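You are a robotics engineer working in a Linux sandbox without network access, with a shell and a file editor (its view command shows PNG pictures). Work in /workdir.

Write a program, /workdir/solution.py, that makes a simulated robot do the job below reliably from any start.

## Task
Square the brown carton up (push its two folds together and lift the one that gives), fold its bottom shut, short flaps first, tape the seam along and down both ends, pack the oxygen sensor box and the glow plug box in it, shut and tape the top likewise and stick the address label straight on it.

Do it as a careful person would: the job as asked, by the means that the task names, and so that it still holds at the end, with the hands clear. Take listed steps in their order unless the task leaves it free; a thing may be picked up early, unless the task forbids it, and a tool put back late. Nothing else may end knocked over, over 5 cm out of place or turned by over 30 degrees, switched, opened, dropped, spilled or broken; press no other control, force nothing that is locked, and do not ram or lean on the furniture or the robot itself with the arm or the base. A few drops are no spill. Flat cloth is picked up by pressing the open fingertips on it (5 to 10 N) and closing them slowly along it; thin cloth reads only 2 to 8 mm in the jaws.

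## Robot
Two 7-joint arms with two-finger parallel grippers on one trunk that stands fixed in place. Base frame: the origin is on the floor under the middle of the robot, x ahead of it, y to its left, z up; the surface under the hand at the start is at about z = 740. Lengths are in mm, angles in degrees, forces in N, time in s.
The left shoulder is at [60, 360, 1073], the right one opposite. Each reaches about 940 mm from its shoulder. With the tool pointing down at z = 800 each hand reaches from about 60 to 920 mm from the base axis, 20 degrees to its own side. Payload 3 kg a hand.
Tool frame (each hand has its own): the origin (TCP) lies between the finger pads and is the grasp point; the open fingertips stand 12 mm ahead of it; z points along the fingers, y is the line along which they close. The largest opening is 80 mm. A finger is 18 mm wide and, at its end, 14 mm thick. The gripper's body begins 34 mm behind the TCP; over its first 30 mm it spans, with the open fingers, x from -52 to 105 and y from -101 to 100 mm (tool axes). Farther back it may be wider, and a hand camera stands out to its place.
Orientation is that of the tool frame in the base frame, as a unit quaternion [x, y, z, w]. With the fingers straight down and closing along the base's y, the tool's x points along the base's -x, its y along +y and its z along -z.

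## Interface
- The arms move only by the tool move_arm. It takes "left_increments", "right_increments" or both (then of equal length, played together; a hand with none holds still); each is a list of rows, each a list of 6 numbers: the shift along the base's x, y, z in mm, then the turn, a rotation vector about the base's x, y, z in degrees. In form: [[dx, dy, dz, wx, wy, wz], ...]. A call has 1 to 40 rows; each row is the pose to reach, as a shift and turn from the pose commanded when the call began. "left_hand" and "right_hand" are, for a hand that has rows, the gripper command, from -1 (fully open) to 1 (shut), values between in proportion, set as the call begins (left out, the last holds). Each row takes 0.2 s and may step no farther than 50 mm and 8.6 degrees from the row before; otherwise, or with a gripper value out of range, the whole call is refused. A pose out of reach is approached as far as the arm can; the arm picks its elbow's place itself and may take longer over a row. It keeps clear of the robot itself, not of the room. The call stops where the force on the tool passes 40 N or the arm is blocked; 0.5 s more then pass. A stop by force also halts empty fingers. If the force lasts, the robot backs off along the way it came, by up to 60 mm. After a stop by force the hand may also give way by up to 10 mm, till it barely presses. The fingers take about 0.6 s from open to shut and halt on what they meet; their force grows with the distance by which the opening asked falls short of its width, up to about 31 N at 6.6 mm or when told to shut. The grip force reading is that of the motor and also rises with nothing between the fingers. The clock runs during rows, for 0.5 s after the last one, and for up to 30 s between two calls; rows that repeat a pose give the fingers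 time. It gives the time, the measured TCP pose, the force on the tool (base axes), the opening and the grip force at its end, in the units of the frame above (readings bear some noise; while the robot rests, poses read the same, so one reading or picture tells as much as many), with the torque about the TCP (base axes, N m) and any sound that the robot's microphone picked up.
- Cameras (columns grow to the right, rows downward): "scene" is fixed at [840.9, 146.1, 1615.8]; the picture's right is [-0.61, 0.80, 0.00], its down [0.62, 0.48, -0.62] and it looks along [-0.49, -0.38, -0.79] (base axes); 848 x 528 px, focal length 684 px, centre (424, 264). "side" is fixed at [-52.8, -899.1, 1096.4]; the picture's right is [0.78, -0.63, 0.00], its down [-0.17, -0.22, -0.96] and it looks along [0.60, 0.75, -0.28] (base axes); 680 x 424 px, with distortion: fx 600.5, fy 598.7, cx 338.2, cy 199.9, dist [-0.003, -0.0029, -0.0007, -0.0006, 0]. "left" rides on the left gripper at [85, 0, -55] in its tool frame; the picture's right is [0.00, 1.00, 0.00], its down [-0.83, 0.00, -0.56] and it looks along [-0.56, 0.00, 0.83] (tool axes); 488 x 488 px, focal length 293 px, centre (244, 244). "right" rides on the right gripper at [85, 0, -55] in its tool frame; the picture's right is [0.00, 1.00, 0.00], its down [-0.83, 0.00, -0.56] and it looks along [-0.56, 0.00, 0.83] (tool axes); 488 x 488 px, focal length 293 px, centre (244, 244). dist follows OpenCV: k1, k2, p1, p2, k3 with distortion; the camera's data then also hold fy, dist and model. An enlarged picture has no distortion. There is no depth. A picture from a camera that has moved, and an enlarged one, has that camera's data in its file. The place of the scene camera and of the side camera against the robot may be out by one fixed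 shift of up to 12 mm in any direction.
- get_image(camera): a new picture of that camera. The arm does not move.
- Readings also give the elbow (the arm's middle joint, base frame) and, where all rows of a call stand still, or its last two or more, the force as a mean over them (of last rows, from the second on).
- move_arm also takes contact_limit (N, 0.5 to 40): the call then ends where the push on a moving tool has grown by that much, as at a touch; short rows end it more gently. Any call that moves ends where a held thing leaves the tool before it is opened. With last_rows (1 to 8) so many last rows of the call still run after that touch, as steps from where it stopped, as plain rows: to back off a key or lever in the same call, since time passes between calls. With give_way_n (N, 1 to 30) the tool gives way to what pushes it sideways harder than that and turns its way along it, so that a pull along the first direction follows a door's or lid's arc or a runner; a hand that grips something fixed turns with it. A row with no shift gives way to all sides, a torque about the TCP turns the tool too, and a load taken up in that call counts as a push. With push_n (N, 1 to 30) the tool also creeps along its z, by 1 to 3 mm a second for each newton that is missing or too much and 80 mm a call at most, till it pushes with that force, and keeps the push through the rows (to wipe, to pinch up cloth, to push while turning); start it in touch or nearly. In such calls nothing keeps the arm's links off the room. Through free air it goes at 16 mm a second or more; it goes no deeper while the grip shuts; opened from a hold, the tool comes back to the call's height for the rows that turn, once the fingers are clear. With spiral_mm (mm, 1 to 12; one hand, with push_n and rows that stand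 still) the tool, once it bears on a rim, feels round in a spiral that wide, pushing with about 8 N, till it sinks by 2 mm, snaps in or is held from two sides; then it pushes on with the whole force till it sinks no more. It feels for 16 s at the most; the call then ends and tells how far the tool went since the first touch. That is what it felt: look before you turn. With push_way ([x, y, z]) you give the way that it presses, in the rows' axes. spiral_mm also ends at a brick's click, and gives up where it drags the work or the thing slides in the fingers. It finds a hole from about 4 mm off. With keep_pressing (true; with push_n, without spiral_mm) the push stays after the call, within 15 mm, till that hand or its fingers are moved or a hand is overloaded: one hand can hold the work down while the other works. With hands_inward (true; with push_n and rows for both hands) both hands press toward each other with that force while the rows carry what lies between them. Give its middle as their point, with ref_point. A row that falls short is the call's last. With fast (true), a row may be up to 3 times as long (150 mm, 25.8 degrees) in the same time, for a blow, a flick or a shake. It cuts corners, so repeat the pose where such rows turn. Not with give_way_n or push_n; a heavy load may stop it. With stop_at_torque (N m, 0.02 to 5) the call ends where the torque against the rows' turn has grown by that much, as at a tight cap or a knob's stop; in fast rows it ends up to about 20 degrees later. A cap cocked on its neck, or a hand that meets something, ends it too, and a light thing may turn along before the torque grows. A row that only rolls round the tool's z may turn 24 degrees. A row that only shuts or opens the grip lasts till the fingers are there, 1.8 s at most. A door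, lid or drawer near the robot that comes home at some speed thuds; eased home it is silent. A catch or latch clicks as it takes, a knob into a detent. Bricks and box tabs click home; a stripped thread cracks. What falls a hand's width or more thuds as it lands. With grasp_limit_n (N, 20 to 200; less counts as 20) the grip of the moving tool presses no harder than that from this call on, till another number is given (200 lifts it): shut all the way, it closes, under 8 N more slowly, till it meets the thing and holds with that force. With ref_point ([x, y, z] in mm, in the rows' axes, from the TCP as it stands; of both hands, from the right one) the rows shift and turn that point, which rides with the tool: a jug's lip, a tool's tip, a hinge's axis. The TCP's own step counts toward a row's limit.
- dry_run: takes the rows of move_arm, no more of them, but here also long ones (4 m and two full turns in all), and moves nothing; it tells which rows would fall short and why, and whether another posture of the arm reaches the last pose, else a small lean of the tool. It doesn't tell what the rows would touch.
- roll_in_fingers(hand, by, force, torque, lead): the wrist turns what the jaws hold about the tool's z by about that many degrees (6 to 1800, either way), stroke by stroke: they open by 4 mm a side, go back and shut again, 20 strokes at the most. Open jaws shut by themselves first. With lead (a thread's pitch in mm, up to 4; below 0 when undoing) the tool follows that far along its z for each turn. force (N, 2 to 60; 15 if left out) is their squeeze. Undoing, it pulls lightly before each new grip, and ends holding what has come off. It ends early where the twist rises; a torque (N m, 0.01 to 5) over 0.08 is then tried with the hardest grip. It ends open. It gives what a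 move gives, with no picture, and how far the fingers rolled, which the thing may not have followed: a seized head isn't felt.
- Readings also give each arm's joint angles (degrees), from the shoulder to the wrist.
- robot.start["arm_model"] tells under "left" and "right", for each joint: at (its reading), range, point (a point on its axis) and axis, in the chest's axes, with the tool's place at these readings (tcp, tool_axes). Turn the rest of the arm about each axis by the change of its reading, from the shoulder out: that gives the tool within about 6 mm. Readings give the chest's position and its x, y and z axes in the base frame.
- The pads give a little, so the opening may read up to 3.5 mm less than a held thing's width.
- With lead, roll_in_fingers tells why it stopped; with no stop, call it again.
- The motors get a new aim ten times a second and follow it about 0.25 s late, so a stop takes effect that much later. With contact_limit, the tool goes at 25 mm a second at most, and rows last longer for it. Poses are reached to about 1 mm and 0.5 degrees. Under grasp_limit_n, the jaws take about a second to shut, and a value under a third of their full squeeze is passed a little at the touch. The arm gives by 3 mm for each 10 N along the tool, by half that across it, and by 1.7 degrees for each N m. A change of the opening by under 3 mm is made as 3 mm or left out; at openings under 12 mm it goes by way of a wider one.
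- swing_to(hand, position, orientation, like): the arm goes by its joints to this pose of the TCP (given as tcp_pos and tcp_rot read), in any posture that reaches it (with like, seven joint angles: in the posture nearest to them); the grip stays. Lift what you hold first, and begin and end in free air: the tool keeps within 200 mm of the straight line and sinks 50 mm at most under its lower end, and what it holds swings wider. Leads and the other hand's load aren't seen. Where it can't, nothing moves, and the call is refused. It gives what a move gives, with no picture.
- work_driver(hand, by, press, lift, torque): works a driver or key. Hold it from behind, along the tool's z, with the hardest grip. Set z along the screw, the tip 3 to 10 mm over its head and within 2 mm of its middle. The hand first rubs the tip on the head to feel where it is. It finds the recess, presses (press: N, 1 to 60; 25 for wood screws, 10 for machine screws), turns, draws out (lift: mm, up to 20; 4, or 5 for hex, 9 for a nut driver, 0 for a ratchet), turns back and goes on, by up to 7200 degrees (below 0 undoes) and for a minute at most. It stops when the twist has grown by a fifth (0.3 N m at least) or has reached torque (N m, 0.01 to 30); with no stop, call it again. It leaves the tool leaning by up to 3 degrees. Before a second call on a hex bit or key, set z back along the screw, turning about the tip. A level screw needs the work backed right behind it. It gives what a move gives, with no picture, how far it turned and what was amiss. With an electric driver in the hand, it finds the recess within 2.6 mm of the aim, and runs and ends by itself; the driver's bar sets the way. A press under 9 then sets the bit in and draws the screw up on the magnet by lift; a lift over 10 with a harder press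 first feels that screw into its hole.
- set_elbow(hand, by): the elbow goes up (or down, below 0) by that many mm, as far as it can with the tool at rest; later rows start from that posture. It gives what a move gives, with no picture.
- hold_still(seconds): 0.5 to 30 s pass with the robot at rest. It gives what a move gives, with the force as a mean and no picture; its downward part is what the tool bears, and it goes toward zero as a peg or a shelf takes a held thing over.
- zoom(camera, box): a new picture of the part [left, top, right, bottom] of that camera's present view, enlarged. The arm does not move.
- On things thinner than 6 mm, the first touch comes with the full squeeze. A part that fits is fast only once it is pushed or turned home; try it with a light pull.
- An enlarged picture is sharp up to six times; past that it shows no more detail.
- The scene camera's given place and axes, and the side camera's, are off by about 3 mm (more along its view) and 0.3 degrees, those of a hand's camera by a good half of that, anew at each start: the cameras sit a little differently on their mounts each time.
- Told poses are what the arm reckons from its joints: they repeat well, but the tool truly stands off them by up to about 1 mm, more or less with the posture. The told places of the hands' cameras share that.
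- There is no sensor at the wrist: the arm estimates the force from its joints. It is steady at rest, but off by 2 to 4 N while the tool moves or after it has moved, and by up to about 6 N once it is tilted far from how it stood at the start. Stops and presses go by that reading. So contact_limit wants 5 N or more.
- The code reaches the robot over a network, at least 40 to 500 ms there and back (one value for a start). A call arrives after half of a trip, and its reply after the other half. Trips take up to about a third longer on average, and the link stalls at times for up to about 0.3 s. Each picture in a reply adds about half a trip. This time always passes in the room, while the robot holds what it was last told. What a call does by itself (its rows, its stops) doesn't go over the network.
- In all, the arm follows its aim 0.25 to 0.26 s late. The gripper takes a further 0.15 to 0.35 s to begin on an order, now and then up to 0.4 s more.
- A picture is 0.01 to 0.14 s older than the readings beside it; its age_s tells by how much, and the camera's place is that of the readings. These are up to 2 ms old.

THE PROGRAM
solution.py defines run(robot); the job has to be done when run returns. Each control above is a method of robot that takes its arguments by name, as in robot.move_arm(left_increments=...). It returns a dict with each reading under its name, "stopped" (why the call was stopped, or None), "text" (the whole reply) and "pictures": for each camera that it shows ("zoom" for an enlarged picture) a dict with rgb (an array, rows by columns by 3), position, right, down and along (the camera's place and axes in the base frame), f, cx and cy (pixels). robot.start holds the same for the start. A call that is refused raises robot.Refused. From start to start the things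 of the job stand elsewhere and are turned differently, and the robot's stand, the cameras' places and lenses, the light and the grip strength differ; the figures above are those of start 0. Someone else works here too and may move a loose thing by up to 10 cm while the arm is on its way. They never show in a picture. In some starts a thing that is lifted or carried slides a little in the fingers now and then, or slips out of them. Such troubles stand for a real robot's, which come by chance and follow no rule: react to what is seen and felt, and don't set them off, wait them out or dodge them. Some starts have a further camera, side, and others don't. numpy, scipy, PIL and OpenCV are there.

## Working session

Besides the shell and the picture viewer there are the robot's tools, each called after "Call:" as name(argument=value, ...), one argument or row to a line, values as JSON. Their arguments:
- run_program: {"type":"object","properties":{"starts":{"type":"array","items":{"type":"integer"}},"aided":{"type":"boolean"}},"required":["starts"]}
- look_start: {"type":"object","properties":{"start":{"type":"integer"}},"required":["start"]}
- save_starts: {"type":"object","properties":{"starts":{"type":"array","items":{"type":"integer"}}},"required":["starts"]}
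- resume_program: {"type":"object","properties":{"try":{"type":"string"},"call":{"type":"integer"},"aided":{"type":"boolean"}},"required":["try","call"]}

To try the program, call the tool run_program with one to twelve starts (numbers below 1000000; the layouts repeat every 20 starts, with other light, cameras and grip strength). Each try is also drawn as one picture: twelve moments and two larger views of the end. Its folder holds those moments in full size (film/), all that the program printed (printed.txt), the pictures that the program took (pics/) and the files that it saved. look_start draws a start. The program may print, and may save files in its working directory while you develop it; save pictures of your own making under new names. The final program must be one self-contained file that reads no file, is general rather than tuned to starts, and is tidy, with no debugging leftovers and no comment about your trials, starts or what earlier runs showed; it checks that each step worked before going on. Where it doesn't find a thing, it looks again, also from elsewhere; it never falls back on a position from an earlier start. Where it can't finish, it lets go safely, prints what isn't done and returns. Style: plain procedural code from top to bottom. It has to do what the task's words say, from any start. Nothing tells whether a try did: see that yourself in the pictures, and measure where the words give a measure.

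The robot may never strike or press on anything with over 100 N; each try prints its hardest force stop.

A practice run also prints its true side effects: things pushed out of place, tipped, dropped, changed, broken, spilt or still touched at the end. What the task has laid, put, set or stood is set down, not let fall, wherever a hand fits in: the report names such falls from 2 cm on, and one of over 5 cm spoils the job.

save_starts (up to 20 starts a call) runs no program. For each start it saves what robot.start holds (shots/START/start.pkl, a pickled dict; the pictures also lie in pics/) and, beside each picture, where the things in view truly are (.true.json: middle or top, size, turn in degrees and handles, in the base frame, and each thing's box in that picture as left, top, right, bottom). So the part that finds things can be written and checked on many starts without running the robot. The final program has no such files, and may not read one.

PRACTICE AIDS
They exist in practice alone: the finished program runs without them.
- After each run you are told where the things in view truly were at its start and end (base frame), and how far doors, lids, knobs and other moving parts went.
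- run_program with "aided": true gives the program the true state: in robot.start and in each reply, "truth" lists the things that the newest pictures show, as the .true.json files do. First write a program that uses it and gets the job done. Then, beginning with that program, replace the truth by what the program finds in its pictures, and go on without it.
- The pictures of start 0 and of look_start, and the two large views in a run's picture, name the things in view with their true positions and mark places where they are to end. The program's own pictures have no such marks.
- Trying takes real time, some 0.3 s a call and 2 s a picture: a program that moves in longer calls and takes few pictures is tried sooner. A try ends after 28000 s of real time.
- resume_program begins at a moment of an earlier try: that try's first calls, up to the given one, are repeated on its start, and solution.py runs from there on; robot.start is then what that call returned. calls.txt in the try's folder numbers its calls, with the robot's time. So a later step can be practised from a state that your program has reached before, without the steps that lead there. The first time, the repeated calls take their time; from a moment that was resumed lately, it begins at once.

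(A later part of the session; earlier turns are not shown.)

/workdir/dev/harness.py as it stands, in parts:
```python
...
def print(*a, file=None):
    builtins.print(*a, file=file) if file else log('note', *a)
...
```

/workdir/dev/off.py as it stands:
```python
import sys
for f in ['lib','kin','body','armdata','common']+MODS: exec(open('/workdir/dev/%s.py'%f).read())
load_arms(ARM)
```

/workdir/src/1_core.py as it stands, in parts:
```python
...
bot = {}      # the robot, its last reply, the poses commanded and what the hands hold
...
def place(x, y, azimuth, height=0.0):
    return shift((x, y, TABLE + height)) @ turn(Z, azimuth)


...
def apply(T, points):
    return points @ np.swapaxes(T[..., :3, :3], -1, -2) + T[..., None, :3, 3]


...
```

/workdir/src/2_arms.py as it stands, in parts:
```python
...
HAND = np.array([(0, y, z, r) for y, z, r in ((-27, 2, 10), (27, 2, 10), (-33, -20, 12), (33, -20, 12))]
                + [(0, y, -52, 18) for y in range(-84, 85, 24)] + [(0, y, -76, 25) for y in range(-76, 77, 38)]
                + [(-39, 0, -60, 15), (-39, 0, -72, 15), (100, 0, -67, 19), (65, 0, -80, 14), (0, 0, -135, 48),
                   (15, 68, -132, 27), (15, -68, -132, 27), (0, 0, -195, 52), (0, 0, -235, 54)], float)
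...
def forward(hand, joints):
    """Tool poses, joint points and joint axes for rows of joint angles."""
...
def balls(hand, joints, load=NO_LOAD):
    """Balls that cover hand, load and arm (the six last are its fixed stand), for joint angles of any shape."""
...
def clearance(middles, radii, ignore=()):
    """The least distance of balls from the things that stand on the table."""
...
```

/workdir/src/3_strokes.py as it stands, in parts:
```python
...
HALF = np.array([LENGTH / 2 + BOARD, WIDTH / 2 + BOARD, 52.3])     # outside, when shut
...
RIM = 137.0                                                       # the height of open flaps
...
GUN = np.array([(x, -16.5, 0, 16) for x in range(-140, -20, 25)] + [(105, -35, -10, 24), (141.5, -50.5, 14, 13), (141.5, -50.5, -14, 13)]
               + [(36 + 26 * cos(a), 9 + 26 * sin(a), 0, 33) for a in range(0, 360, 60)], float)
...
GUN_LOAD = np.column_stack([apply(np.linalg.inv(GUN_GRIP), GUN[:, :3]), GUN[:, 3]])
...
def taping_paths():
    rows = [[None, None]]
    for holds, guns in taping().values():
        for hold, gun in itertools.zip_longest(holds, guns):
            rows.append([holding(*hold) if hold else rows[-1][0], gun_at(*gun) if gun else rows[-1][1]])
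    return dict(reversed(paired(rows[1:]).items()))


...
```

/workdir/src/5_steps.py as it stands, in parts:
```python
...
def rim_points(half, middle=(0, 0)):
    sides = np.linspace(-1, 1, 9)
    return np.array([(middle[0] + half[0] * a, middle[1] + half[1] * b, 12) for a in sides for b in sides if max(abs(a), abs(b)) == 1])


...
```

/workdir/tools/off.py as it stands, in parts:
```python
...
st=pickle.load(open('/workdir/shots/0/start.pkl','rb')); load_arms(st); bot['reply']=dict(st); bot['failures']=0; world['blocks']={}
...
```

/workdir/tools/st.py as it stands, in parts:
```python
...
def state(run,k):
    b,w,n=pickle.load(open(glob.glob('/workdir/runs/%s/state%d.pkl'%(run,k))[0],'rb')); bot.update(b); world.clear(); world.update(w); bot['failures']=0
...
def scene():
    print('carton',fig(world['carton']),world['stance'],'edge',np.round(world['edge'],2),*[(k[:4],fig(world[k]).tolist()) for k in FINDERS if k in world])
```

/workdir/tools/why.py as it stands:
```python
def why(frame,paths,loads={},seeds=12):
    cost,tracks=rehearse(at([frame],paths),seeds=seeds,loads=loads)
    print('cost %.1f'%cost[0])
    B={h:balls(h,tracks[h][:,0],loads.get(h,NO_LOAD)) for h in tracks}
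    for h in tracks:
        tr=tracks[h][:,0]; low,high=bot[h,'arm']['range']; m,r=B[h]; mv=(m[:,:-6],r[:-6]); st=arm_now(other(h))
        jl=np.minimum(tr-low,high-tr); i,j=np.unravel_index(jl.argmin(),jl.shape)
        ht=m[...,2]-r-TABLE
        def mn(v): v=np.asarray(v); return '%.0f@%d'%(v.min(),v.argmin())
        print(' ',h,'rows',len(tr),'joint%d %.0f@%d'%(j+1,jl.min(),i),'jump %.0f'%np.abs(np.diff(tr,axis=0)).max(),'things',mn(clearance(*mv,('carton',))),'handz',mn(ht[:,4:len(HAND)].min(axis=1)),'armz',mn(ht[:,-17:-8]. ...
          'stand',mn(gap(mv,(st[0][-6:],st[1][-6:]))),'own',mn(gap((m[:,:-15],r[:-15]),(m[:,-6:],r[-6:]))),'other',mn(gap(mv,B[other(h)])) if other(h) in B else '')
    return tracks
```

```bash
cd /workdir; sed -n 331,603p src/5_steps.py
```

```text
        nudge(['right'], Z * (-2 if push < force - 4 else -1))
        push = reading('right', 'force')[2] - free
        if push > force:
            return free
    raise Trouble('the roller does not meet the carton')


def lay_tape(frame):
    legs, slip, sink = taping(), np.eye(4), 0.0

    def play(name, speed, **options):
        holds, guns = legs[name]
        paths = {'left': [holding(*key) for key in holds], 'right': [gun_at(*key) @ slip for key in guns]}
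        stroke(frame, {h: path for h, path in paths.items() if path}, speed=speed, **options)

    def roll_on(name):
        """Tape sticks only under a firm push, so the height is set anew after each short stretch."""
        nonlocal sink
        for key in legs[name][1]:
            step = np.clip(0.3 * (9.5 + free - reading('right', 'force')[2]), -2, 2)
            sink += step
            move({'right': [raised(bot['right'], -step), raised(frame @ gun_at(*key) @ slip, -sink)]}, speed=30)
    approach(frame, taping_paths(), loads={'right': GUN_LOAD})
    play('astride', 60, opening=80)
    play('hold', 30, opening=14)
    play('to wall', 80)
    play('up', 25)
    free = bear_down(7)
    slip = np.linalg.solve(frame @ gun_at(*legs['on top'][1][0]), bot['right'])
    roll_on('first part')
    play('make way', 120)
    roll_on('second part')
    play('come back', 100)
    play('hold again', 25)
    roll_on('third part')
    play('down', 25)
    play('cut', 30, swivel=12)
    play('leave', 80)


def gun_is_home():
    if world['gun rest'] is None:
        survey('tape gun')
    return world['gun rest'] == 'plate down' and apart(world['tape gun'], world['home']) < 30


def tape(height):
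    """A strip that has a gap or misses an end is gone over with another."""
    frame, strips = find_standing(height), world['strips']
    while not (strips.get(height) and is_taped(frame)):
        if strips.get(height) == 3:
            print('the tape may not cover all of the seam')
            break
        take_gun()
        lay_tape(frame)
        strips[height] = strips.get(height, 0) + 1
        put_back('right')
        frame = find_standing(height)
    if not gun_is_home():
        take_gun()
        put_back('right')
    if not gun_is_home():
        raise Trouble('the tape gun is not in its place')


def turn_on_end():
    start, here = find_carton('bottom up', 'on end'), np.eye(4)
    if world['stance'] == 'bottom up':
        goal = best_place(np.arange(-10, 26, 5), [turning_on_end(here, here), [righting(lean) for lean in RIGHTING_LEANS]], shut_press(RIM),
                          rim_points((155, HALF[1]), (18, 0)), rim_points((60, 60)))
        if apart(start, goal) > 1:
            slide(shut_press(RIM), goal)
            start = find_carton('bottom up')
        roll(turning_on_end(start, goal))
        note_carton(goal, 'on end')
        find_carton('on end', 'bottom up')
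    if world['stance'] == 'bottom up':
        raise Trouble('the carton still stands bottom up')


def set_upright():
    if bot['failures']:
        find_carton('on end', 'upright')
    if world['stance'] == 'on end':
        frame = world['carton']
        paths = easiest([righting(lean) for lean in RIGHTING_LEANS], lambda paths: {'left': frame @ paths['left']}, seeds=20)
        approach(frame, paths)
        stroke(frame, paths, slice(1, 3), speed=80, opening=50)
        feel_way(frame, paths, slice(3, 4))
        close_on(['left'], 'the flap', 1.5, 8)
        stroke(frame, paths, slice(4, -2), swivel=15)
        note_carton(frame @ shift(X * 50), 'upright', 0, 0, 0, 0, 0)
        jaws(['left'], 50)
        stroke(frame, paths, slice(-2, None), speed=80)
        find_carton('upright', 'on end')
    if world['stance'] == 'on end':
        raise Trouble('the carton still stands on end')


def best_grip(name):
    """The plainest grip that suits the arm and leaves the fingers room beside the box's neighbours."""
    options = list(itertools.product((0, 180), (-22, -16, -36), (0, 10, -10, 18, -18)))
    y = BOXES[name][0][1] / 2 + BOX_PLAY + PAD / 2
    fingers = np.array([(0, side * (y + out), z, r) for side in (1, -1) for out, z, r in ((0, 2, 10), (6, -20, 12))])
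    drawbacks = [abs(x + 22) / 10 + abs(roll) / 5 for end, x, roll in options]
    return box_grip(*easiest(options, lambda option: picking(world[name] @ box_grip(*option), 'left'), drawbacks,
                             ignore=(name,), loads={'left': fingers}))


def is_packed(name, frame, view):
    """Whether the box's colour fills a good part of its own size inside the carton."""
    (length, width, height), colour = BOXES[name]
    level = shift(Z * (BOARD + height + sum(world['packed'].values()) - HALF[2]))
    inside = corners((-LENGTH / 2, -WIDTH / 2, 0), (LENGTH / 2, WIDTH / 2, 0))
    return share(view, colour, [inside], frame @ level) * LENGTH * WIDTH > 0.3 * length * width


def pack(name):
    length, width, height = BOXES[name][0]
    frame, floor = find_standing(HALF[2]), BOARD + sum(world['packed'].values())
    camera = easiest([1, -1], lambda camera: {h: frame @ p for h, p in packing(floor, camera).items()})
    way_in = packing(floor, camera)
    if bot['failures']:
        take_up(frame, way_in)
        if is_packed(name, frame, photo('left')):
            world['packed'][name] = height
            return
        survey(name)
    pose = best_grip(name)
    box = come_over(name, picking(pose, 'left'))
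    feel_way(box, picking(pose, 'left'), slice(2, 3), opening=width + 2 * BOX_PLAY)
    close_on(['left'], 'the ' + name, height - 5, width + 2, 20)
    held = reading('left', 'opening')
    pick_up('left', name, BOX_LOAD, box @ pose, box @ pose)
    take_up(frame, way_in, loads={'left': BOX_LOAD})
    if move({'left': raised(frame @ way_in['left'][2], 10)}, contact_limit=15):
        raise Trouble('the %s met something on its way in' % name)
    set_down('left', frame @ way_in['left'][2])
    if not is_packed(name, frame, photo('left')):
        raise Trouble('the %s is not where it was put' % name)
    world['packed'][name] = width + height - held


def find_shut():
    return raised(find_carton('shut'), HALF[2])


def take_label():
    paths = peeling()
    feeder = come_over('feeder', paths)
    stroke(feeder, paths, slice(2, 3), opening=36)
    feel_way(feeder, paths, slice(3, 5), speed=20)
    stroke(feeder, paths, slice(5, 6), speed=12, opening=0)
    jaws(['right'], 0)
    stroke(feeder, paths, slice(6, None), speed=40)
    bot['right', 'busy'], bot['right', 'load'] = 'label', LABEL_LOAD
    if label_is_on(photo('right'), feeder):
        release('right')
        raise Trouble('the label is still on the feeder')


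def place_for_label():
    find_shut()
    goal = best_place(np.arange(30, 76, 5), [labelling(), smoothing()], shut_press(0), rim_points(HALF), rim_points((90, 50)), HALF[2])
    if apart(goal, world['carton']) > 1:
        slide(shut_press(HALF[2]), goal)
        find_shut()


def stick_label():
    if not bot['right', 'busy']:
        return
    frame, paths = find_shut() if bot['failures'] else raised(world['carton'], HALF[2]), labelling()
    approach(frame, paths, loads={'right': LABEL_LOAD})
    jaws(['left'], 20)
    stroke(frame, paths, slice(1, 2), speed=100)
    stroke(frame, paths, slice(2, 3), speed=25)
    bot['right', 'busy'] = None
    stroke(frame, paths, slice(3, 7), speed=20)
    release('right', 24)
    stroke(frame, paths, slice(7, 9), speed=15)
    stroke(frame, paths, slice(9, None), speed=80)


def smooth_label():
    frame, paths = find_shut() if bot['failures'] else raised(world['carton'], HALF[2]), smoothing()
    approach(frame, paths)
    stroke(frame, paths, slice(1, 2), speed=60, opening=26)
    stroke(frame, paths, slice(2, -1), speed=20)
    stroke(frame, paths, slice(-1, None), speed=100)
    label = find_label(look(apply(frame, LABEL_PLACE), 330, bot['failures'] % 3), frame)
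    if label is None:
        raise Trouble('the label does not show on the carton')
    print('the label lies %.0f degrees off straight' % abs(azimuth(label)))


def let_go():
    """After a trouble: open the hands and draw them back and up; a box or gun that is still held is put back."""
    call('hold_still', seconds=1.5)
    for h in HANDS:
        bot[h] = measured(h)
        if bot[h, 'busy'] != 'label' and not (bot[h, 'busy'] and reading(h, 'opening') > 15):
            release(h)
    for h in HANDS:
        if bot[h][2, 3] < TABLE + 330:
            back = bot[h] @ shift(Z * (0 if bot[h, 'busy'] else -30))
            try:
                move({h: [back, raised(back, np.clip(TABLE + 330 - back[2, 3], 40, 200))]}, speed=80)
            except Trouble as trouble:
                print('the %s hand drew back only in part: %s' % (h, trouble))
    for h in HANDS:
        if bot[h, 'busy'] not in (None, 'label'):
            put_back(h)


def attempt(step):
    """Every step begins by looking at how things stand, so one that fails is simply begun again."""
    for bot['failures'] in range(7):
        try:
            if bot['failures']:
                let_go()
            return step()
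        except (Trouble, bot['robot'].Refused) as trouble:
            last = trouble
            print('trouble:', trouble)
    raise Trouble(last)


STEPS = [('find the things', first_look),
         ('square the carton', square_up),
         ('stand it bottom up', stand_bottom_up),
         ('open the bottom', lambda: spread_long_flaps(RIM)),
         ('fold the short bottom flaps', lambda: fold_short_flaps(RIM)),
         ('fold the long bottom flaps', lambda: fold_long_flaps(RIM)),
         ('tape the bottom', lambda: tape(RIM)),
         ('turn the carton on end', turn_on_end),
         ('set it upright', set_upright),
         ('open the top', lambda: spread_long_flaps(HALF[2], packing(BOARD))),
         ('pack the oxygen sensor box', lambda: pack('oxygen sensor box')),
         ('pack the glow plug box', lambda: pack('glow plug box')),
         ('fold the short top flaps', lambda: fold_short_flaps(HALF[2])),
         ('fold the long top flaps', lambda: fold_long_flaps(HALF[2])),
         ('tape the top', lambda: tape(HALF[2])),
         ('turn the carton for the label', place_for_label),
         ('take the label', take_label),
         ('stick the label on', stick_label),
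         ('smooth the label', smooth_label)]


def begin(robot):
    bot.update(robot=robot, reply=robot.start, failures=0)
    world.update(blocks={'trunk': [block(np.eye(4), (-400, -130, 0), (-60, 130, 1700))]}, packed={}, strips={})
    load_arms(robot.start)
    for h in HANDS:
        bot[h], bot[h, 'load'], bot[h, 'busy'] = measured(h), NO_LOAD, None


def run(robot):
    begin(robot)
    for done, (name, step) in enumerate(STEPS):
        try:
            attempt(step)
        except Trouble as trouble:
            print('could not %s: %s' % (name, trouble))
            print('not done: ' + ', '.join(name for name, step in STEPS[done:]))
            break
    else:
        print('the carton is packed, taped and labelled')
    try:
        let_go()
        rest(*HANDS)
    except (Trouble, robot.Refused) as trouble:
        print('the hands may not be clear:', trouble)
```

```bash
cd /workdir; cat dev/harness.py; cat tools/lg.sh tools/sum.sh tools/st.py; W=230 tools/lg.sh 105 | sed -n '/^STEP 6/,/^STEP 7/p' | head -62
```

```text
# ---- development harness
import pickle, time, base64, traceback
np.set_printoptions(precision=1, suppress=True, linewidth=200)
DEV = dict(calls=0, truth={})
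class Proxy:
    def __init__(s, r): s.r = r; s.start = r.start; s.Refused = r.Refused
    def __getattr__(s, n):
        def f(**k):
            r = getattr(s.r, n)(**k)
            DEV['calls'] += 1
            DEV['fresh'] = [x['name'] for x in r.get('truth') or []]
            for x in r.get('truth') or []:
                old = DEV['truth'].get(x['name'])
                if old and x['name'] in (*BOXES, 'red tape gun', 'label feeder', 'leaflet') and not any(bot[h, 'busy'] for h in HANDS) and x['name'] not in world['packed'] and np.linalg.norm(np.subtract(old['centre'], x['centre'])) > 4:
                    log('note MOVED #%d' % DEV['calls'], x['name'], old['centre'], old['yaw'], '->', x['centre'], x['yaw'], x['tilt'])
                DEV['truth'][x['name']] = x
            skip = ('stops so far', 't:', 'left_', 'right_', 'chest', 'left joints allow', 'right joints allow', 'hardest press')
            e = [l[:150] for l in r['text'].split('\n') if l and not l.startswith(skip)] if n in ('move_arm', 'swing_to') else []
            if n in ('move_arm', 'swing_to'):
                log('  #%d %s L%s F%s o%.0f R%s F%s o%.1f %s' % (DEV['calls'], n[:5], np.round(r['left_tcp_pos']), np.round(r['left_force']), r['left_opening'], np.round(r['right_tcp_pos']), np.round(r['right_force']), r['right_opening'], e or ''), (np.round(r['right_joint angles']).astype(int).tolist(), own_gap(r), round(r['right_gripper_force'])) if bot['right', 'busy'] else '', near(r), short_truth() if VERBOSE else '')
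            return r
        return f
def log(*a):
    with open('log.txt', 'a') as f: print(*a, file=f)
import builtins
def say(*a):
    log(*a); builtins.print(*a)
def print(*a, file=None):
    builtins.print(*a, file=file) if file else log('note', *a)
def joints_text():
    return ' '.join('%s=%.0f' % (''.join(w[0] for w in n.split()[2:]), x['now']) for n, x in sorted(DEV['truth'].items()) if 'now' in x)
def true_carton():
    t = DEV['truth']; w = [t.get('brown carton' + k) for k in ('', ' back wall')]
    if not all(w): return ''
    return 'true front %s yaw %s tilt %s mid %s' % (w[0]['centre'], w[0]['yaw'], w[0]['tilt'], (np.array(w[0]['centre']) + w[1]['centre']) / 2)
def wrap(name, after):
    inner = globals()[name]
    def f(*a, **k):
        t = time.process_time(); r = inner(*a, **k); after(r, time.process_time() - t, *a); return r
    globals()[name] = f
def fig(T): return None if T is None else np.r_[T[:2, 3], azimuth(T)]
wrap('fit', lambda r, t, *a: log('  fit', r[0], 'q%.2f %.1fs' % (r[1], t)))
wrap('find_carton', lambda r, t, *a: log(' carton', world['stance'], fig(r), np.array(world['figures']), true_carton(), flaps_text()))
wrap('best_place', lambda r, t, *a: log(' place', fig(r), '%.0fs' % t))
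wrap('rehearse', lambda r, t, *a: log('  rehearse n%d best %.1f' % (len(r[0]), r[0].min())))
def after_survey(r, t, *a):
    log(' edge', world['edge'])
    for k, n in (('tape gun', 'red tape gun'), ('feeder', 'label feeder'), ('leaflet', 'leaflet'), *zip(BOXES, BOXES)):
        x = DEV['truth'].get(n, {}); log(' ', k, fig(world.get(k)), 'true', x.get('centre'), x.get('yaw'))
wrap('survey', after_survey)
def upgrade():
    world.setdefault('strips', {})
    for h in HANDS: bot[h, 'busy'] = bot[h, 'busy'] or None
    if 'gun rest' not in world:
        world['gun rest'] = 'plate down'
        for k in ('tape gun', 'home'):
            if world.get(k) is not None: world[k] = place(*figures_of(world[k]))
_find_carton = find_carton
def find_carton(*a):
    old = world['carton']; r = _find_carton(*a); d = np.linalg.norm(old[:3, 3] - r[:3, 3])
    if d > 20: log('note carton off by %.0f' % d)
    return r
_tc = tape_contrast
def tape_contrast(view, frame, along):
    r = _tc(view, frame, along)
    if r.max() > 0: log(' tape', view['hand'], ' '.join('%d' % k for k in 100 * r[::2 if len(r) > 10 else 1]))
    return r
wrap('is_taped', lambda r, t, *a: log('note taped', r))
wrap('find_label', lambda r, t, *a: log('note label', fig(r), DEV['truth'].get('address label', {}).get('centre'), DEV['truth'].get('address label', {}).get('yaw'), true_carton()))
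def run(robot):
    if STATE:
        b, w, DEV['calls'] = pickle.loads(base64.b64decode(STATE)); bot.update(b); world.update(w); upgrade(); bot['robot'] = Proxy(robot)
        if 'left_tcp_pos' in robot.start: bot['reply'] = robot.start
    else: begin(Proxy(robot))
    for i, (name, step) in list(enumerate(STEPS))[FIRST:LAST]:
        b = {k: v for k, v in bot.items() if k != 'robot'}; b['reply'] = {k: v for k, v in b['reply'].items() if k not in ('pictures', 'truth')}
        pickle.dump((b, world, DEV['calls']), open('state%d.pkl' % i, 'wb'))
        log('STEP', i, name, 'call', DEV['calls'], 't', bot['reply']['t'])
        try:
            (attempt(step) if RETRY else step())
        except Exception as e:
            say('FAILED', i, name, repr(e)[:150]); log(traceback.format_exc()); return
    b = {k: v for k, v in bot.items() if k != 'robot'}; b['reply'] = {k: v for k, v in b['reply'].items() if k not in ('pictures', 'truth')}
    pickle.dump((b, world, DEV['calls']), open('state%d.pkl' % (i + 1), 'wb'))
    if LAST > 50: let_go(); rest(*HANDS)
    import resource; say('DONE to', i, 'call', DEV['calls'], 'MB', resource.getrusage(0).ru_maxrss // 1024, 'cpu', int(time.process_time()))
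def enter(robot):
    b, w, DEV['calls'] = pickle.loads(base64.b64decode(STATE)); bot.update(b); world.update(w); upgrade(); bot['robot'] = Proxy(robot)
    if 'left_tcp_pos' in robot.start: bot['reply'] = robot.start
    else: call('hold_still', seconds=0.5)
    for h in HANDS: bot[h] = measured(h)
def show(tag='', names=('lw',)):
    t = DEV['truth'].get('brown carton', {})
    log(tag, 'front', t.get('centre'), t.get('yaw'), 'tilt', t.get('tilt'), [w for w in joints_text().split() if w.split('=')[0] in names])
def zoom_at(cam, at, size, name):
    v = call('get_image', camera=cam)['pictures'][cam]; c = project(v, np.array(at, float)); r = size * v['f'] / ((at - v['position']) @ v['along']) / 2
    z = call('zoom', camera=cam, box=[int(max(0, c[0] - r)), int(max(0, c[1] - r)), int(min(v['rgb'].shape[1], c[0] + r)), int(min(v['rgb'].shape[0], c[1] + r))])
    cv2.imwrite(name + '.png', z['pictures']['zoom']['rgb'][..., ::-1])

def near(r):
    g = gap(*[balls(h, np.array(r[h + '_joint angles']), bot[h, 'load']) for h in HANDS])
    return 'gap%.0f' % g if g < 40 else ''
def short_truth():
    name = {2: 'brown carton inside', 3: 'address label', 4: 'red tape gun'}.get(VERBOSE, 'brown carton')
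    t = DEV['truth'].get(name, {})
    text = '%s %s t%s ' % (np.array(t.get('centre', t.get('top', []))), t.get('yaw'), t.get('tilt')) + ' '.join(w for w in joints_text().split() if VERBOSE < 3 and w[:2] not in ('bw', 'rw') and abs(float(w.split('=')[1])) > 1.9 and abs(float(w.split('=')[1]) - 90) > 1.1)
    if name not in DEV['fresh']: text = '?' + text
    old, DEV['text'] = DEV.get('text'), text
    return '| ' + text if text != old else ''
def flaps_text():
    return ' '.join(w for w in joints_text().split() if w[:2] not in ('bw', 'rw') and abs(float(w.split('=')[1])) > 1 and abs(float(w.split('=')[1]) - 90) > 1.1)
FINDERS['tape gun'] = lambda v: find_gun(v)
wrap('find_gun', lambda r, t, *a: log(' gun', world.get('gun rest'), fig(r), DEV['truth'].get('red tape gun', {}).get('centre'), DEV['truth'].get('red tape gun', {}).get('yaw')))

def inspect_tape(height, tag='i'):
    f=raised(world['carton'],height)
    for k,(x,side,hands) in enumerate(((-123,azimuth(f)+180,['right']),(123,azimuth(f)+40,['left']))):
        h=hands[0]; target=apply(f,np.array([[x*0.8,0,40.]]))[0]
        def lay_out(o): return {h:[camera_pose(target,side+o[0],o[1],o[2])]}
        take_up(np.eye(4),lay_out(easiest([(a,b,c) for a in (0,-25,25,-50) for b in (50,40) for c in (260,330)],lay_out,ignore=())),ignore=())
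        jaws([h],80); v=photo(h); cv2.imwrite('%s%d.png'%(tag,k),v['rgb'][...,::-1])

_travel=travel
def travel(goals):
    direct=[[(h, goals[h]) for h in order] for order in itertools.permutations(goals)]
    r=max(room_on_way(l) for l in direct)
    if r<15: log('note direct room %.0f'%r)
    _travel(goals)

FINDERS['feeder'] = lambda v: find_feeder(v)
wrap('find_feeder', lambda r, t, *a: log(' feeder', fig(r), DEV['truth'].get('label feeder', {}).get('centre'), DEV['truth'].get('label feeder', {}).get('yaw')))

_chm=carton_has_moved
def carton_has_moved(view):
    mask = outline(view, STANCES[world['stance']][0](*world['figures']), world['carton'])
    inside = (cv2.erode(mask, np.ones((31, 31))) > 0) & view['seen']
    log('hover', view['hand'], world['stance'], inside.sum() // 1000, (view['colours']['table'] & inside).sum() // 1000)
    return _chm(view)
wrap('share', lambda r, t, *a: log('share', a[1], '%.2f' % r))

def own_gap(r):
    m, q = balls('right', np.array(r['right_joint angles']), bot['right', 'load'])
    return int(gap((m[:-15], q[:-15]), (m[-6:], q[-6:])))
_take_up = take_up
def take_up(frame, paths, **how):
    if len(paths.get('right', ())) > 25 and how.get('loads'):
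        t = rehearse(at([frame], paths), seeds=40, **how)[1]['right'][:, 0]; log('note model', t[[0, 8, 20, -9, -6]].round().astype(int).tolist())
    _take_up(frame, paths, **how)
#!/bin/sh
d=$(ls -d /workdir/runs/$1* | head -1)
grep -v -e 'rehearse' -e '^  File' -e '^    ' -e Traceback $d/log.txt | sed -E -e 's/\.( |\])/\1/g' -e 's/\[ */[/g' -e 's/  */ /g' -e 's/-0( |\])/0\1/g' | cut -c1-${W:-170}
#!/bin/sh
# one-line-per-event summary of a run (default newest)
d=${1:-$(basename $(ls -d /workdir/runs/* | tail -1))}
W=400 /workdir/tools/lg.sh $d | grep -e STEP -e '^ carton' -e FAIL -e '^ place' -e heard -e rehearse -e stopped -e 'out of reach' -e '^ note' | grep -v 'rehearse n[0-9]* best [0-4]\.' | sed -E 's/true front \[[^]]*\] //; s/tilt [0-9]+ //; s/move_ //; s/\| .*//' | cut -c1-${W:-170}
import sys; A=sys.argv[1:]; sys.argv=['x']
exec(open('/workdir/tools/off.py').read()); exec(open('/workdir/tools/why.py').read())
def state(run,k):
    b,w,n=pickle.load(open(glob.glob('/workdir/runs/%s/state%d.pkl'%(run,k))[0],'rb')); bot.update(b); world.clear(); world.update(w); bot['failures']=0
def fig(T): return np.r_[T[:2,3],azimuth(T)].round()
def scene():
    print('carton',fig(world['carton']),world['stance'],'edge',np.round(world['edge'],2),*[(k[:4],fig(world[k]).tolist()) for k in FINDERS if k in world])
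STEP 6 tape the bottom call 149 t 379.2
 #150 swing L[562 37 1277] F[-2 0 0] o80 R[450 -303 1123] F[2 1 -2] o80.1 
 #151 swing L[562 36 1277] F[-1 0 1] o80 R[378 -325 1243] F[1 1 -2] o80.1 
 #152 swing L[562 36 1276] F[-1 1 0] o80 R[326 -335 1291] F[2 1 -1] o80.1 
 #153 swing L[562 36 1277] F[-1 1 0] o80 R[265 -342 1328] F[1 0 -1] o80.1 
 #154 move_ L[562 36 1277] F[0 1 0] o80 R[266 -342 1329] F[1 0 -1] o80.1 
 fit [415.9 -215.4 36.1 87.1 86.8 56.1 55.5 2.8] q0.88 1.1s
 carton bottom up [415.9 -215.4 36.1] [87.1 86.8 56.1 55.5 2.8] true front [365.0, -146.0, 876.0] yaw -144.0 tilt 90 mid [416 -216.5 876 ] bbf=53 fbf=53 lbf=98 rbf=97
 #157 swing L[562 36 1277] F[-1 1 0] o80 R[433 -668 1001] F[0 3 0] o80.1 
 #158 move_ L[562 36 1277] F[-1 1 0] o80 R[433 -668 1001] F[0 2 0] o80.1 
 #159 move_ L[562 36 1277] F[-1 1 0] o80 R[433 -668 1001] F[0 2 0] o80.1 
 #160 move_ L[562 36 1277] F[-1 1 0] o80 R[433 -668 1001] F[0 2 0] o80.1 
 fit [472 -648.3 4.5] q0.61 0.3s
 fit [443.4 -693.3 222.2] q0.41 0.3s
 fit [452.8 -654.4 24.3] q0.54 0.3s
 fit [456.9 -653.4 25.3] q0.55 0.3s
 gun plate down [472 -648.3 4.5] [470.0, -649.0, 769.0] 4.0
 #162 move_ L[562 36 1277] F[-2 1 0] o80 R[434 -668 841] F[2 1 -1] o80.1 
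 fit [470.8 -648.6 4.1] q0.69 0.4s
 fit [312.1 -659.3 183.7] q0.98 0.4s
 fit [431.6 -656.4 19.2] q0.36 0.4s
 fit [435.1 -657.1 17.1] q0.41 0.4s
 gun plate down [470.8 -648.6 4.1] [470.0, -649.0, 769.0] 4.0
 #164 move_ L[562 36 1277] F[-1 1 0] o80 R[434 -667 771] F[0 -1 -1] o80.1 
 #165 move_ L[562 36 1277] F[-1 1 0] o80 R[434 -667 771] F[1 0 0] o21.9 
 #166 move_ L[562 36 1277] F[-1 1 0] o80 R[434 -667 771] F[0 0 -1] o21.9 
 #167 move_ L[562 36 1277] F[-2 2 1] o80 R[434 -668 1001] F[0 0 -5] o21.9 ([-21, -11, -21, 145, 15, 34, -58], 232, 21) 
note model [[-10, 18, 20, 87, 60, 109, 68], [-10, 17, 18, 104, 55, 103, 52], [-17, -1, 14, 126, 53, 109, 41], [-31, -20, -21, 161, 20, 116, -46], [-26, -14, -21, 162, 23, 109, -48]]
 #168 swing L[344 -269 1026] F[0 3 0] o80 R[434 -668 1001] F[1 1 -5] o21.9 ([-21, -11, -21, 145, 15, 34, -58], 232, 21) 
 #169 swing L[344 -268 1026] F[-1 2 -1] o80 R[578 -99 1240] F[2 0 -3] o21.9 ([-8, 18, 18, 87, 60, 110, 67], 404, 21) gap35 
 #170 move_ L[343 -268 1026] F[0 1 -2] o80 R[577 -100 1240] F[2 0 -3] o21.9 ([-8, 18, 18, 87, 60, 110, 68], 404, 21) gap37 
hover left bottom up 266 0
 #172 move_ L[343 -268 968] F[-1 1 5] o80 R[577 -100 1240] F[2 0 -3] o21.9 ([-8, 18, 18, 87, 60, 110, 68], 404, 21) 
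 #173 move_ L[343 -269 940] F[0 2 11] o13 R[577 -100 1240] F[2 0 -3] o21.9 ([-8, 18, 18, 87, 60, 110, 68], 404, 21) 
 #174 move_ L[343 -269 940] F[0 2 11] o13 R[564 -110 1062] F[1 -1 -4] o21.9 ([-7, 24, 16, 102, 54, 99, 50], 379, 21) 
 #175 move_ L[343 -269 940] F[-1 2 10] o13 R[539 -128 1126] F[3 0 -5] o21.9 ['heard: rip, rip'] ([-9, 15, 16, 106, 56, 104, 53], 353, 21) 
 #176 move_ L[343 -269 940] F[-1 2 10] o13 R[539 -128 1126] F[3 0 -5] o21.9 ([-9, 15, 16, 106, 56, 104, 53], 353, 21) 
 #177 move_ L[343 -269 940] F[-1 2 10] o13 R[540 -128 1124] F[3 0 -5] o21.9 ([-9, 15, 16, 106, 56, 104, 53], 353, 21) 
 #178 move_ L[343 -269 940] F[-1 2 10] o13 R[539 -128 1122] F[2 0 -4] o21.9 ([-9, 15, 16, 106, 56, 104, 52], 353, 21) 
 #179 move_ L[343 -269 940] F[-1 1 10] o13 R[538 -128 1120] F[2 1 -4] o21.9 ([-9, 15, 16, 106, 56, 104, 52], 352, 22) 
 #180 move_ L[343 -269 940] F[-1 1 10] o13 R[539 -128 1120] F[2 1 2] o21.9 ['heard: rip'] ([-9, 15, 16, 106, 56, 104, 52], 353, 20) 
 #181 move_ L[343 -269 940] F[0 1 10] o13 R[513 -147 1117] F[1 1 4] o21.9 ['heard: rip'] ([-10, 11, 15, 111, 55, 105, 53], 324, 20) 
 #182 move_ L[343 -269 940] F[0 1 10] o13 R[488 -166 1115] F[2 1 4] o21.9 ['heard: rip'] ([-12, 8, 14, 116, 54, 107, 53], 298, 21) gap38 
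 #183 move_ L[213 -90 1031] F[-1 1 0] o14 R[488 -166 1114] F[2 1 4] o21.9 ([-12, 8, 14, 116, 54, 107, 53], 298, 21) 
 #184 move_ L[213 -90 1031] F[-1 2 1] o14 R[444 -198 1120] F[4 1 6] o21.9 ['heard: rip'] ([-14, -1, 11, 126, 53, 109, 42], 248, 21) 
 #185 move_ L[213 -90 1031] F[-1 2 0] o14 R[392 -236 1122] F[3 3 10] o21.9 ['heard: rip, rip'] ([-17, -11, 7, 136, 52, 111, 27], 194, 21) 
 #186 move_ L[213 -90 1031] F[0 2 0] o14 R[337 -276 1117] F[2 0 2] o21.9 ['heard: rip'] ([-22, -19, 4, 146, 48, 115, 11], 144, 21) 
 #187 move_ L[442 -133 961] F[-1 3 0] o14 R[336 -276 1117] F[2 0 2] o21.9 ([-22, -19, 4, 146, 48, 115, 11], 144, 21) gap20 
 #188 move_ L[443 -134 941] F[-1 4 12] o14 R[336 -276 1117] F[3 -1 2] o21.9 ([-22, -20, 4, 146, 47, 115, 11], 144, 21) gap24 
 #189 move_ L[443 -135 941] F[0 3 12] o14 R[305 -300 1115] F[3 0 4] o21.9 ['heard: rip'] ([-24, -23, 0, 149, 43, 118, 6], 122, 21) 
 #190 move_ L[443 -135 941] F[0 3 12] o14 R[272 -323 1112] F[4 1 3] o21.9 ['heard: rip'] ([-26, -26, -4, 152, 38, 120, 1], 92, 22) 
 #191 move_ L[443 -135 941] F[-1 3 10] o14 R[185 -389 1016] F[6 -4 1] o26.5 ['the right upper arm leant on something, up to 10 N'] ([-27, -14, -25, 161, 19, 114, -53], 14, 21) 
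 #192 move_ L[443 -135 941] F[-1 3 11] o14 R[183 -388 974] F[2 -1 -2] o27.2 ['the right upper arm leant on something, up to 11 N'] ([-25, -6, -26, 162, 20, 107, -65], 15, 21) 
 #193 move_ L[443 -135 941] F[0 3 11] o14 R[244 -344 1052] F[2 0 -5] o27.2 ([-22, -22, -14, 159, 31, 113, -15], 65, 21) 
 #194 move_ L[431 -117 1051] F[-1 2 -2] o14 R[235 -350 1172] F[1 1 -6] o27.0 ['heard: snap'] ([-27, -34, -10, 149, 34, 131, 6], 77, 21) 
note direct room -10
 #195 swing L[430 -117 1051] F[-1 2 -2] o14 R[483 -514 1205] F[1 1 -4] o27.0 ([-19, -20, -1, 120, 0, 80, -20], 316, 20) 
 #196 swing L[430 -117 1051] F[-2 2 -1] o14 R[434 -668 1001] F[0 2 -5] o27.0 ([-21, -10, -21, 145, 16, 34, -58], 233, 21) 
 #197 move_ L[430 -117 1051] F[-1 2 -1] o14 R[434 -667 1001] F[1 2 -5] o27.0 ([-21, -11, -20, 145, 15, 34, -57], 232, 21) 
 #198 move_ L[430 -117 1051] F[-1 2 -1] o14 R[434 -668 792] F[0 -1 -3] o27.0 ([-25, 23, -10, 139, 71, 14, -106], 277, 20) 
 #199 move_ L[430 -117 1051] F[-1 2 -1] o14 R[433 -667 769] F[-1 0 -2] o21.9 ["stopped in row 10 (right hand): the force on the tool changed by as much as was asked; the commanded pose now lies on the row's line, as far along as "
 #200 move_ L[430 -117 1051] F[-1 2 -1] o14 R[433 -667 769] F[0 0 -1] o55.9 ([-26, 27, -8, 136, 76, 14, -111], 285, 0) 
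```

```bash
cd /workdir; cat tools/off.py | head -40; cat tools/why.py; cat > out/o60.py <<'E'
exec(open('/workdir/tools/st.py').read())
state('105_start12',6); scene()
for q in ([-27,-14,-25,161,19,114,-53],[-25,-6,-26,162,20,107,-65],[-22,-22,-14,159,31,113,-15]):
    q=np.array(q,float)
    m,r=balls('right',q,GUN_LOAD)
    n=len(HAND)
    T,P,A=forward('right',q[None])
    print('shoulder',P[0,0].round(),P[0,1].round(),'elbow',P[0,3].round(),P[0,2].round(), 'A1',A[0,1].round(2))
    print('handle end',m[n].round(), 'camera',m[19].round())
    for j in range(-10,0):
        d=np.linalg.norm(m[:n+len(GUN)]-m[j],axis=1)-r[:n+len(GUN)]-r[j]
        print(j,m[j].round(),r[j],'min',d.min().round(),d.argmin(),'gun',d[n:].min().round(),d[n:].argmin())
E
python3 out/o60.py; ls runs/105_start12 runs/105_start12/pics | head -60
```

```text
import glob,pickle,time,sys
for f in sorted(glob.glob('/workdir/src/[0-9]*.py')): exec(compile(open(f).read(),f,'exec'))
np.set_printoptions(precision=1,suppress=True,linewidth=200)
st=pickle.load(open('/workdir/shots/0/start.pkl','rb')); load_arms(st); bot['reply']=dict(st); bot['failures']=0; world['blocks']={}
for h in HANDS: bot[h,'load']=NO_LOAD; bot[h,'busy']=False; bot['reply'][h+'_joint angles']=REST
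def table(name,fn,xs,ys,azs):
    t=time.time(); C=[(x,y,a) for a in azs for x in xs for y in ys]
    cost=fn(C).reshape(len(azs),len(xs),len(ys))
    print('##',name,'%.1fs'%(time.time()-t),'cols y',ys,'az',azs)
    for i,x in enumerate(xs): print(x,' | '.join(''.join('%3s'%('#' if c>=99 else '%d'%c) for c in cost[k,i]) for k in range(len(azs))))
def set_layout(n,boxes=True):
    """obstacles of layout n from the saved truth"""
    sys.path.insert(0,'/workdir/tools'); from layouts import layout
    t=layout(n); world['blocks']={}
    for k,name in (('oxygen sensor box',)*2,('glow plug box',)*2):
        if boxes: s=np.array(BOXES[name][0]); world['blocks'][name]=[block(place(*t[k]['centre'][:2],t[k]['yaw']),s*(-.5,-.5,0),s*(.5,.5,1))]
    f=t.get('label feeder',dict(centre=(863,80),yaw=-90)); p=place(*f['centre'][:2],f['yaw']+90)
    world['blocks']['feeder']=[block(p,FEEDER_HALF*(-1,-1,0),FEEDER_HALF*(1,1,2)),block(p,(-83,-38,70),(31,38,75))]; world['feeder']=p
    edge={14:490,10:420,9:385,11:350,17:400,1:260,3:285,2:215,12:230,19:215,18:255,6:215,15:235,13:195,8:200}.get(n,185); world['edge']=(edge,0)
    l=t.get('leaflet',dict(centre=(edge+585,f['centre'][1]-340),yaw=-90)); x,y,z=LEAFLET_HALF
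    lean=place(*l['centre'][:2],l['yaw']+90)@shift(Z*z)@turn(Y,np.degrees(np.arctan2(x,z))); world['blocks']['leaflet']=[block(lean,(0,-y,-np.hypot(x,z)),(40,y,np.hypot(x,z)))]
def why(frame,paths,loads={},seeds=12):
    cost,tracks=rehearse(at([frame],paths),seeds=seeds,loads=loads)
    print('cost %.1f'%cost[0])
    B={h:balls(h,tracks[h][:,0],loads.get(h,NO_LOAD)) for h in tracks}
    for h in tracks:
        tr=tracks[h][:,0]; low,high=bot[h,'arm']['range']; m,r=B[h]; mv=(m[:,:-6],r[:-6]); st=arm_now(other(h))
        jl=np.minimum(tr-low,high-tr); i,j=np.unravel_index(jl.argmin(),jl.shape)
        ht=m[...,2]-r-TABLE
        def mn(v): v=np.asarray(v); return '%.0f@%d'%(v.min(),v.argmin())
        print(' ',h,'rows',len(tr),'joint%d %.0f@%d'%(j+1,jl.min(),i),'jump %.0f'%np.abs(np.diff(tr,axis=0)).max(),'things',mn(clearance(*mv,('carton',))),'handz',mn(ht[:,4:len(HAND)].min(axis=1)),'armz',mn(ht[:,-17:-8].min(axis=1)),
          'stand',mn(gap(mv,(st[0][-6:],st[1][-6:]))),'own',mn(gap((m[:,:-15],r[:-15]),(m[:,-6:],r[-6:]))),'other',mn(gap(mv,B[other(h)])) if other(h) in B else '')
    return tracks
carton [ 417. -215.   36.] bottom up edge [180.   0.] ('tape', [471.0, -649.0, 4.0]) ('feed', [571.0, -27.0, 17.0]) ('leaf', [777.0, -375.0, -0.0]) ('oxyg', [311.0, -9.0, -40.0]) ('glow', [443.0, 139.0, 39.0])
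shoulder [  60. -360. 1073.] [  60. -360. 1073.] elbow [  41. -389. 1398.] [  -8. -325. 1380.] A1 [0.5 0.9 0. ]
handle end [ 109. -444. 1053.] camera [ 120. -481. 1057.]
-10 [  -2. -423. 1392.] 62.0 min 279.0 26 gun 279.0 0
-9 [  84. -355. 1403.] 62.0 min 265.0 11 gun 284.0 0
-8 [   2. -330. 1334.] 62.0 min 243.0 26 gun 243.0 0
-7 [  19. -339. 1257.] 62.0 min 168.0 26 gun 168.0 0
-6 [  36. -348. 1180.] 62.0 min 97.0 26 gun 97.0 0
-5 [  18. -442. 1073.] 62.0 min 15.0 26 gun 15.0 0
-4 [ 102. -278. 1073.] 62.0 min 61.0 37 gun 61.0 11
-3 [  60. -360. 1073.] 62.0 min 21.0 26 gun 21.0 0
-2 [  60. -360.  978.] 64.0 min 37.0 28 gun 37.0 2
-1 [  60. -360.  873.] 75.0 min 71.0 4 gun 98.0 3
shoulder [  60. -360. 1073.] [  60. -360. 1073.] elbow [  82. -410. 1395.] [  30. -346. 1387.] A1 [0.4 0.9 0. ]
handle end [ 105. -440. 1001.] camera [ 115. -478. 1004.]
-10 [  39. -444. 1393.] 62.0 min 300.0 11 gun 319.0 0
-9 [ 124. -375. 1398.] 62.0 min 275.0 11 gun 317.0 10
-8 [  35. -348. 1340.] 62.0 min 264.0 11 gun 281.0 0
-7 [  42. -351. 1262.] 62.0 min 198.0 11 gun 204.0 0
-6 [  50. -355. 1183.] 62.0 min 130.0 26 gun 130.0 0
-5 [  21. -443. 1073.] 62.0 min 32.0 26 gun 32.0 0
-4 [  99. -276. 1073.] 62.0 min 76.0 36 gun 76.0 10
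-3 [  60. -360. 1073.] 62.0 min 39.0 26 gun 39.0 0
-2 [  60. -360.  978.] 64.0 min 13.0 27 gun 13.0 1
-1 [  60. -360.  873.] 75.0 min 57.0 0 gun 60.0 2
shoulder [  60. -360. 1073.] [  60. -360. 1073.] elbow [  12. -362. 1396.] [ -50. -316. 1366.] A1 [0.4 0.9 0. ]
handle end [ 190. -380. 1128.] camera [ 204. -416. 1138.]
-10 [ -20. -407. 1391.] 62.0 min 257.0 19 gun 259.0 0
-9 [  43. -317. 1401.] 62.0 min 238.0 26 gun 238.0 0
-8 [ -33. -322. 1322.] 62.0 min 223.0 26 gun 223.0 0
-7 [  -6. -333. 1249.] 62.0 min 157.0 26 gun 157.0 0
-6 [  22. -344. 1176.] 62.0 min 100.0 26 gun 100.0 0
-5 [  26. -445. 1073.] 62.0 min 107.0 26 gun 107.0 0
-4 [  95. -275. 1073.] 62.0 min 71.0 27 gun 71.0 1
-3 [  60. -360. 1073.] 62.0 min 64.0 26 gun 64.0 0
-2 [  60. -360.  978.] 64.0 min 84.0 4 gun 111.0 2
-1 [  60. -360.  873.] 75.0 min 118.0 4 gun 147.0 12
runs/105_start12:
calls.txt
film
film.png
log.txt
pics
printed.txt
solution.py
state10.pkl
state5.pkl
state6.pkl
state7.pkl
state8.pkl
state9.pkl

runs/105_start12/pics:
149_right.json
149_right.png
154_left.json
154_left.png
155_right.json
155_right.png
168_left.json
168_left.png
169_right.json
169_right.png
174_left.json
174_left.png
175_right.json
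175_right.png
190_left.json
190_left.png
191_right.json
191_right.png
197_right.json
197_right.png
199_right.json
199_right.png
208_left.json
208_left.png
243_right.json
243_right.png
253_left.json
253_left.png
254_right.json
254_right.png
258_left.json
258_left.png
259_right.json
259_right.png
264_right.json
264_right.png
266_right.json
266_right.png
275_left.json
275_left.png
309_right.json
309_right.png
315_left.json
315_left.png
```

```bash
cd /workdir; cat out/chain.py; cat out/o56.py; cat > out/o61.py <<'E'
exec(open('/workdir/tools/st.py').read())
state('105_start12',6); scene()
print(bot['right','arm']['range'])
for c in [(416,-215,36),(420,-215,40),(420,-215,44),(420,-215,48),(440,-215,38),(440,-230,34),(450,-230,30),(460,-250,25),(480,-250,20),(430,-200,42),(440,-250,35)]:
    f=place(*c,RIM); print(c,'foot %.0f'%clearance(apply(place(*c),rim_points(HALF)),0,('carton',)),end=' '); why(f,taping_paths(),{'right':GUN_LOAD})
E
python3 out/o61.py
```

```text
exec(open('/workdir/tools/st.py').read())
def report(tag,f,strokes,h=0,loads={},foot=None):
    t='%s(%d,%d,%d)'%(tag,*fig(f))
    cs=[rehearse(at([raised(f,h)],p),seeds=20,loads=loads if i==0 else {})[0][0] for i,p in enumerate(strokes)]
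    t+='/'.join('%.0f'%c for c in cs)
    if foot is not None:
        here=world['carton']; r=[clearance(apply(blend(here,f,k/16),foot)[None],0,('carton',))[0] for k in range(1,17)]
        if min(r)<12: t+=' ROOM%.0f,%.0f'%(min(r),r[-1])
    return t+' '
def source(n):
    for r in ('1[0-9][0-9]','097','096'):
        g=sorted(glob.glob('/workdir/runs/%s_start%d/state1.pkl'%(r,n)))
        if g: return g[-1].split('/')[-2]
for n in map(int,A):
    state(source(n),1)
    for h in HANDS: bot['reply'][h+'_joint angles']=REST; bot[h,'busy']=None
    I=np.eye(4); out='%d '%n; sq=shift(-X*drift(90)); R=rim_points(HALF)
    flat=rim_points(((LENGTH+WIDTH)/2,RIM),(-WIDTH/2,0)); s=[squaring(),overbending(),standing_up(sq,sq)]
    f=best_place(np.arange(67.5,121,7.5),s,flat_press(),flat,rim_points((LENGTH/2,70))); out+=report('sq',f,s,foot=flat); note_carton(f@sq,'lying',90)
    s=[at_height(pinching(),RIM)]; f=best_place(np.arange(67.5,121,7.5),s,standing_up(I,I),R,R); out+=report('up',I,[standing_up(world['carton'],f)]).replace('(0,0,0)','(%d,%d,%d)'%tuple(fig(f))); note_carton(f,'bottom up',0,0,0,0,0)
    for h,st_ in ((RIM,'bottom up'),(HALF[2],'upright')):
        s=[short_flap_folding(1),pinching(True)]+([packing(BOARD)] if h<RIM else [])
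        f=best_place(np.arange(40,76,5),s,pinching(),R,R,h); out+=report('sh',f,s,h,foot=R); note_carton(f,st_,90,90,-10,-10,0)
        if h<RIM:
            for b in BOXES:
                g=best_grip(b); out+='%s%.0f,%.0f:%.0f '%(b[0],g[0,3],np.degrees(np.arcsin(g[1,2])),rehearse(at([world[b]],picking(g,'left')),seeds=20,ignore=(b,))[0][0]); world['blocks'].pop(b)
        s=[taping_paths(),long_flap_folding()]; L={'right':GUN_LOAD}
        f=best_place(np.arange(11,44,4),s,pinching(),R,rim_points((90,50)),h,L); out+=report('TAPE',f,s,h,L,foot=R); note_carton(f,st_,90,90,90,90,0)
        if h==RIM:
            s=[turning_on_end(I,I),[righting(l) for l in RIGHTING_LEANS]]; foot=rim_points((155,HALF[1]),(18,0))
            f=best_place(np.arange(-10,26,5),s,shut_press(RIM),foot,rim_points((60,60))); out+=report('END',f,s[:1]+s[1],foot=R); note_carton(f@shift(X*50),'upright',0,0,0,0,0)
    s=[labelling(),smoothing()]; f=best_place(np.arange(30,76,5),s,shut_press(0),R,rim_points((90,50)),HALF[2]); out+=report('lab',f,s,HALF[2],foot=R)
    print(out,flush=True)
exec(open('/workdir/tools/st.py').read())
world['blocks']={'trunk': [block(np.eye(4), (-400, -130, 0), (-60, 130, 1700))]}
xs,ys,azs=range(360,521,20),list(range(-290,-129,40)),[30,36,42,48,54,60]
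L={'right':GUN_LOAD}

table('both',lambda C: rehearse(at([place(*c,RIM) for c in C],taping_paths()),loads=L,seeds=6)[0],xs,ys,azs)
for c in ((430,-230,33),(420,-220,38),(440,-210,36)):
    print(c,end=' '); t=why(place(*c,RIM),taping_paths(),L)
carton [ 417. -215.   36.] bottom up edge [180.   0.] ('tape', [471.0, -649.0, 4.0]) ('feed', [571.0, -27.0, 17.0]) ('leaf', [777.0, -375.0, -0.0]) ('oxyg', [311.0, -9.0, -40.0]) ('glow', [443.0, 139.0, 39.0])
[[-164.  -99. -164.    6. -164.  -33. -209.]
 [ 164.   99.  164.  174.  164.  179.  119.]]
(416, -215, 36) foot 38 cost 5.5
  right rows 45 joint4 12@39 jump 20 things 56@5 handz 139@38 armz 278@38 stand 492@44 own 14@38 other 21@30
  left rows 45 joint7 10@2 jump 18 things 85@19 handz 229@2 armz 344@2 stand 67@16 own 251@23 other 21@30
(420, -215, 40) foot 37 cost 1.8
  right rows 45 joint4 17@39 jump 20 things 55@5 handz 139@38 armz 278@38 stand 494@44 own 41@38 other 21@30
  left rows 45 joint7 9@2 jump 18 things 93@19 handz 229@2 armz 344@2 stand 65@22 own 270@24 other 21@30
(420, -215, 44) foot 37 cost 11.6
  right rows 45 joint4 22@39 jump 20 things 56@5 handz 139@38 armz 279@38 stand 502@44 own 65@36 other 19@0
  left rows 45 joint7 6@2 jump 18 things 93@19 handz 229@2 armz 344@2 stand 53@21 own 269@27 other 19@0
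(420, -215, 48) foot 37 cost 29.1
  right rows 45 joint4 26@39 jump 20 things 55@5 handz 139@38 armz 279@38 stand 510@44 own 88@36 other 6@0
  left rows 45 joint7 7@0 jump 17 things 83@16 handz 229@2 armz 344@2 stand 43@20 own 272@27 other 6@0
(440, -215, 38) foot 22 cost 2.0
  right rows 45 joint4 17@39 jump 20 things 56@5 handz 139@38 armz 278@38 stand 493@44 own 42@38 other 21@30
  left rows 45 joint7 10@2 jump 18 things 102@19 handz 229@2 armz 344@2 stand 87@20 own 262@24 other 21@30
(440, -230, 34) foot 27 cost 0.8
  right rows 45 joint4 14@39 jump 20 things 65@5 handz 139@38 armz 278@38 stand 485@44 own 27@38 other 21@30
  left rows 45 joint7 10@2 jump 20 things 100@22 handz 229@2 armz 344@2 stand 88@16 own 252@23 other 21@30
(450, -230, 30) foot 13 cost 12.5
  right rows 45 joint4 11@37 jump 20 things 72@5 handz 139@38 armz 277@38 stand 487@44 own 7@38 other 21@30
  left rows 45 joint7 15@2 jump 21 things 99@22 handz 229@2 armz 344@2 stand 104@16 own 251@23 other 21@30
(460, -250, 25) foot 16 cost 29.5
  right rows 45 joint4 8@37 jump 20 things 80@44 handz 139@38 armz 277@38 stand 478@44 own -4@38 other 21@30
  left rows 45 joint7 20@2 jump 22 things 97@19 handz 229@2 armz 344@2 stand 116@16 own 261@19 other 21@30
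(480, -250, 20) foot 32 cost 60.2
  right rows 45 joint4 4@37 jump 20 things 52@44 handz 139@38 armz 276@38 stand 455@44 own -16@38 other 21@30
  left rows 45 joint7 26@2 jump 22 things 98@19 handz 229@2 armz 344@2 stand 142@2 own 263@19 other 21@30
(430, -200, 42) foot 19 cost 3.9
  right rows 45 joint4 19@39 jump 20 things 54@5 handz 139@38 armz 278@38 stand 499@44 own 51@38 other 21@30
  left rows 45 joint7 9@2 jump 18 things 95@19 handz 229@2 armz 344@2 stand 75@21 own 264@24 other 21@30
(440, -250, 35) foot 38 cost 5.2
  right rows 45 joint4 18@39 jump 20 things 75@5 handz 139@38 armz 278@38 stand 490@44 own 49@38 other 21@30
  left rows 45 joint7 9@2 jump 20 things 99@19 handz 229@2 armz 344@2 stand 77@20 own 268@24 other 21@30
```

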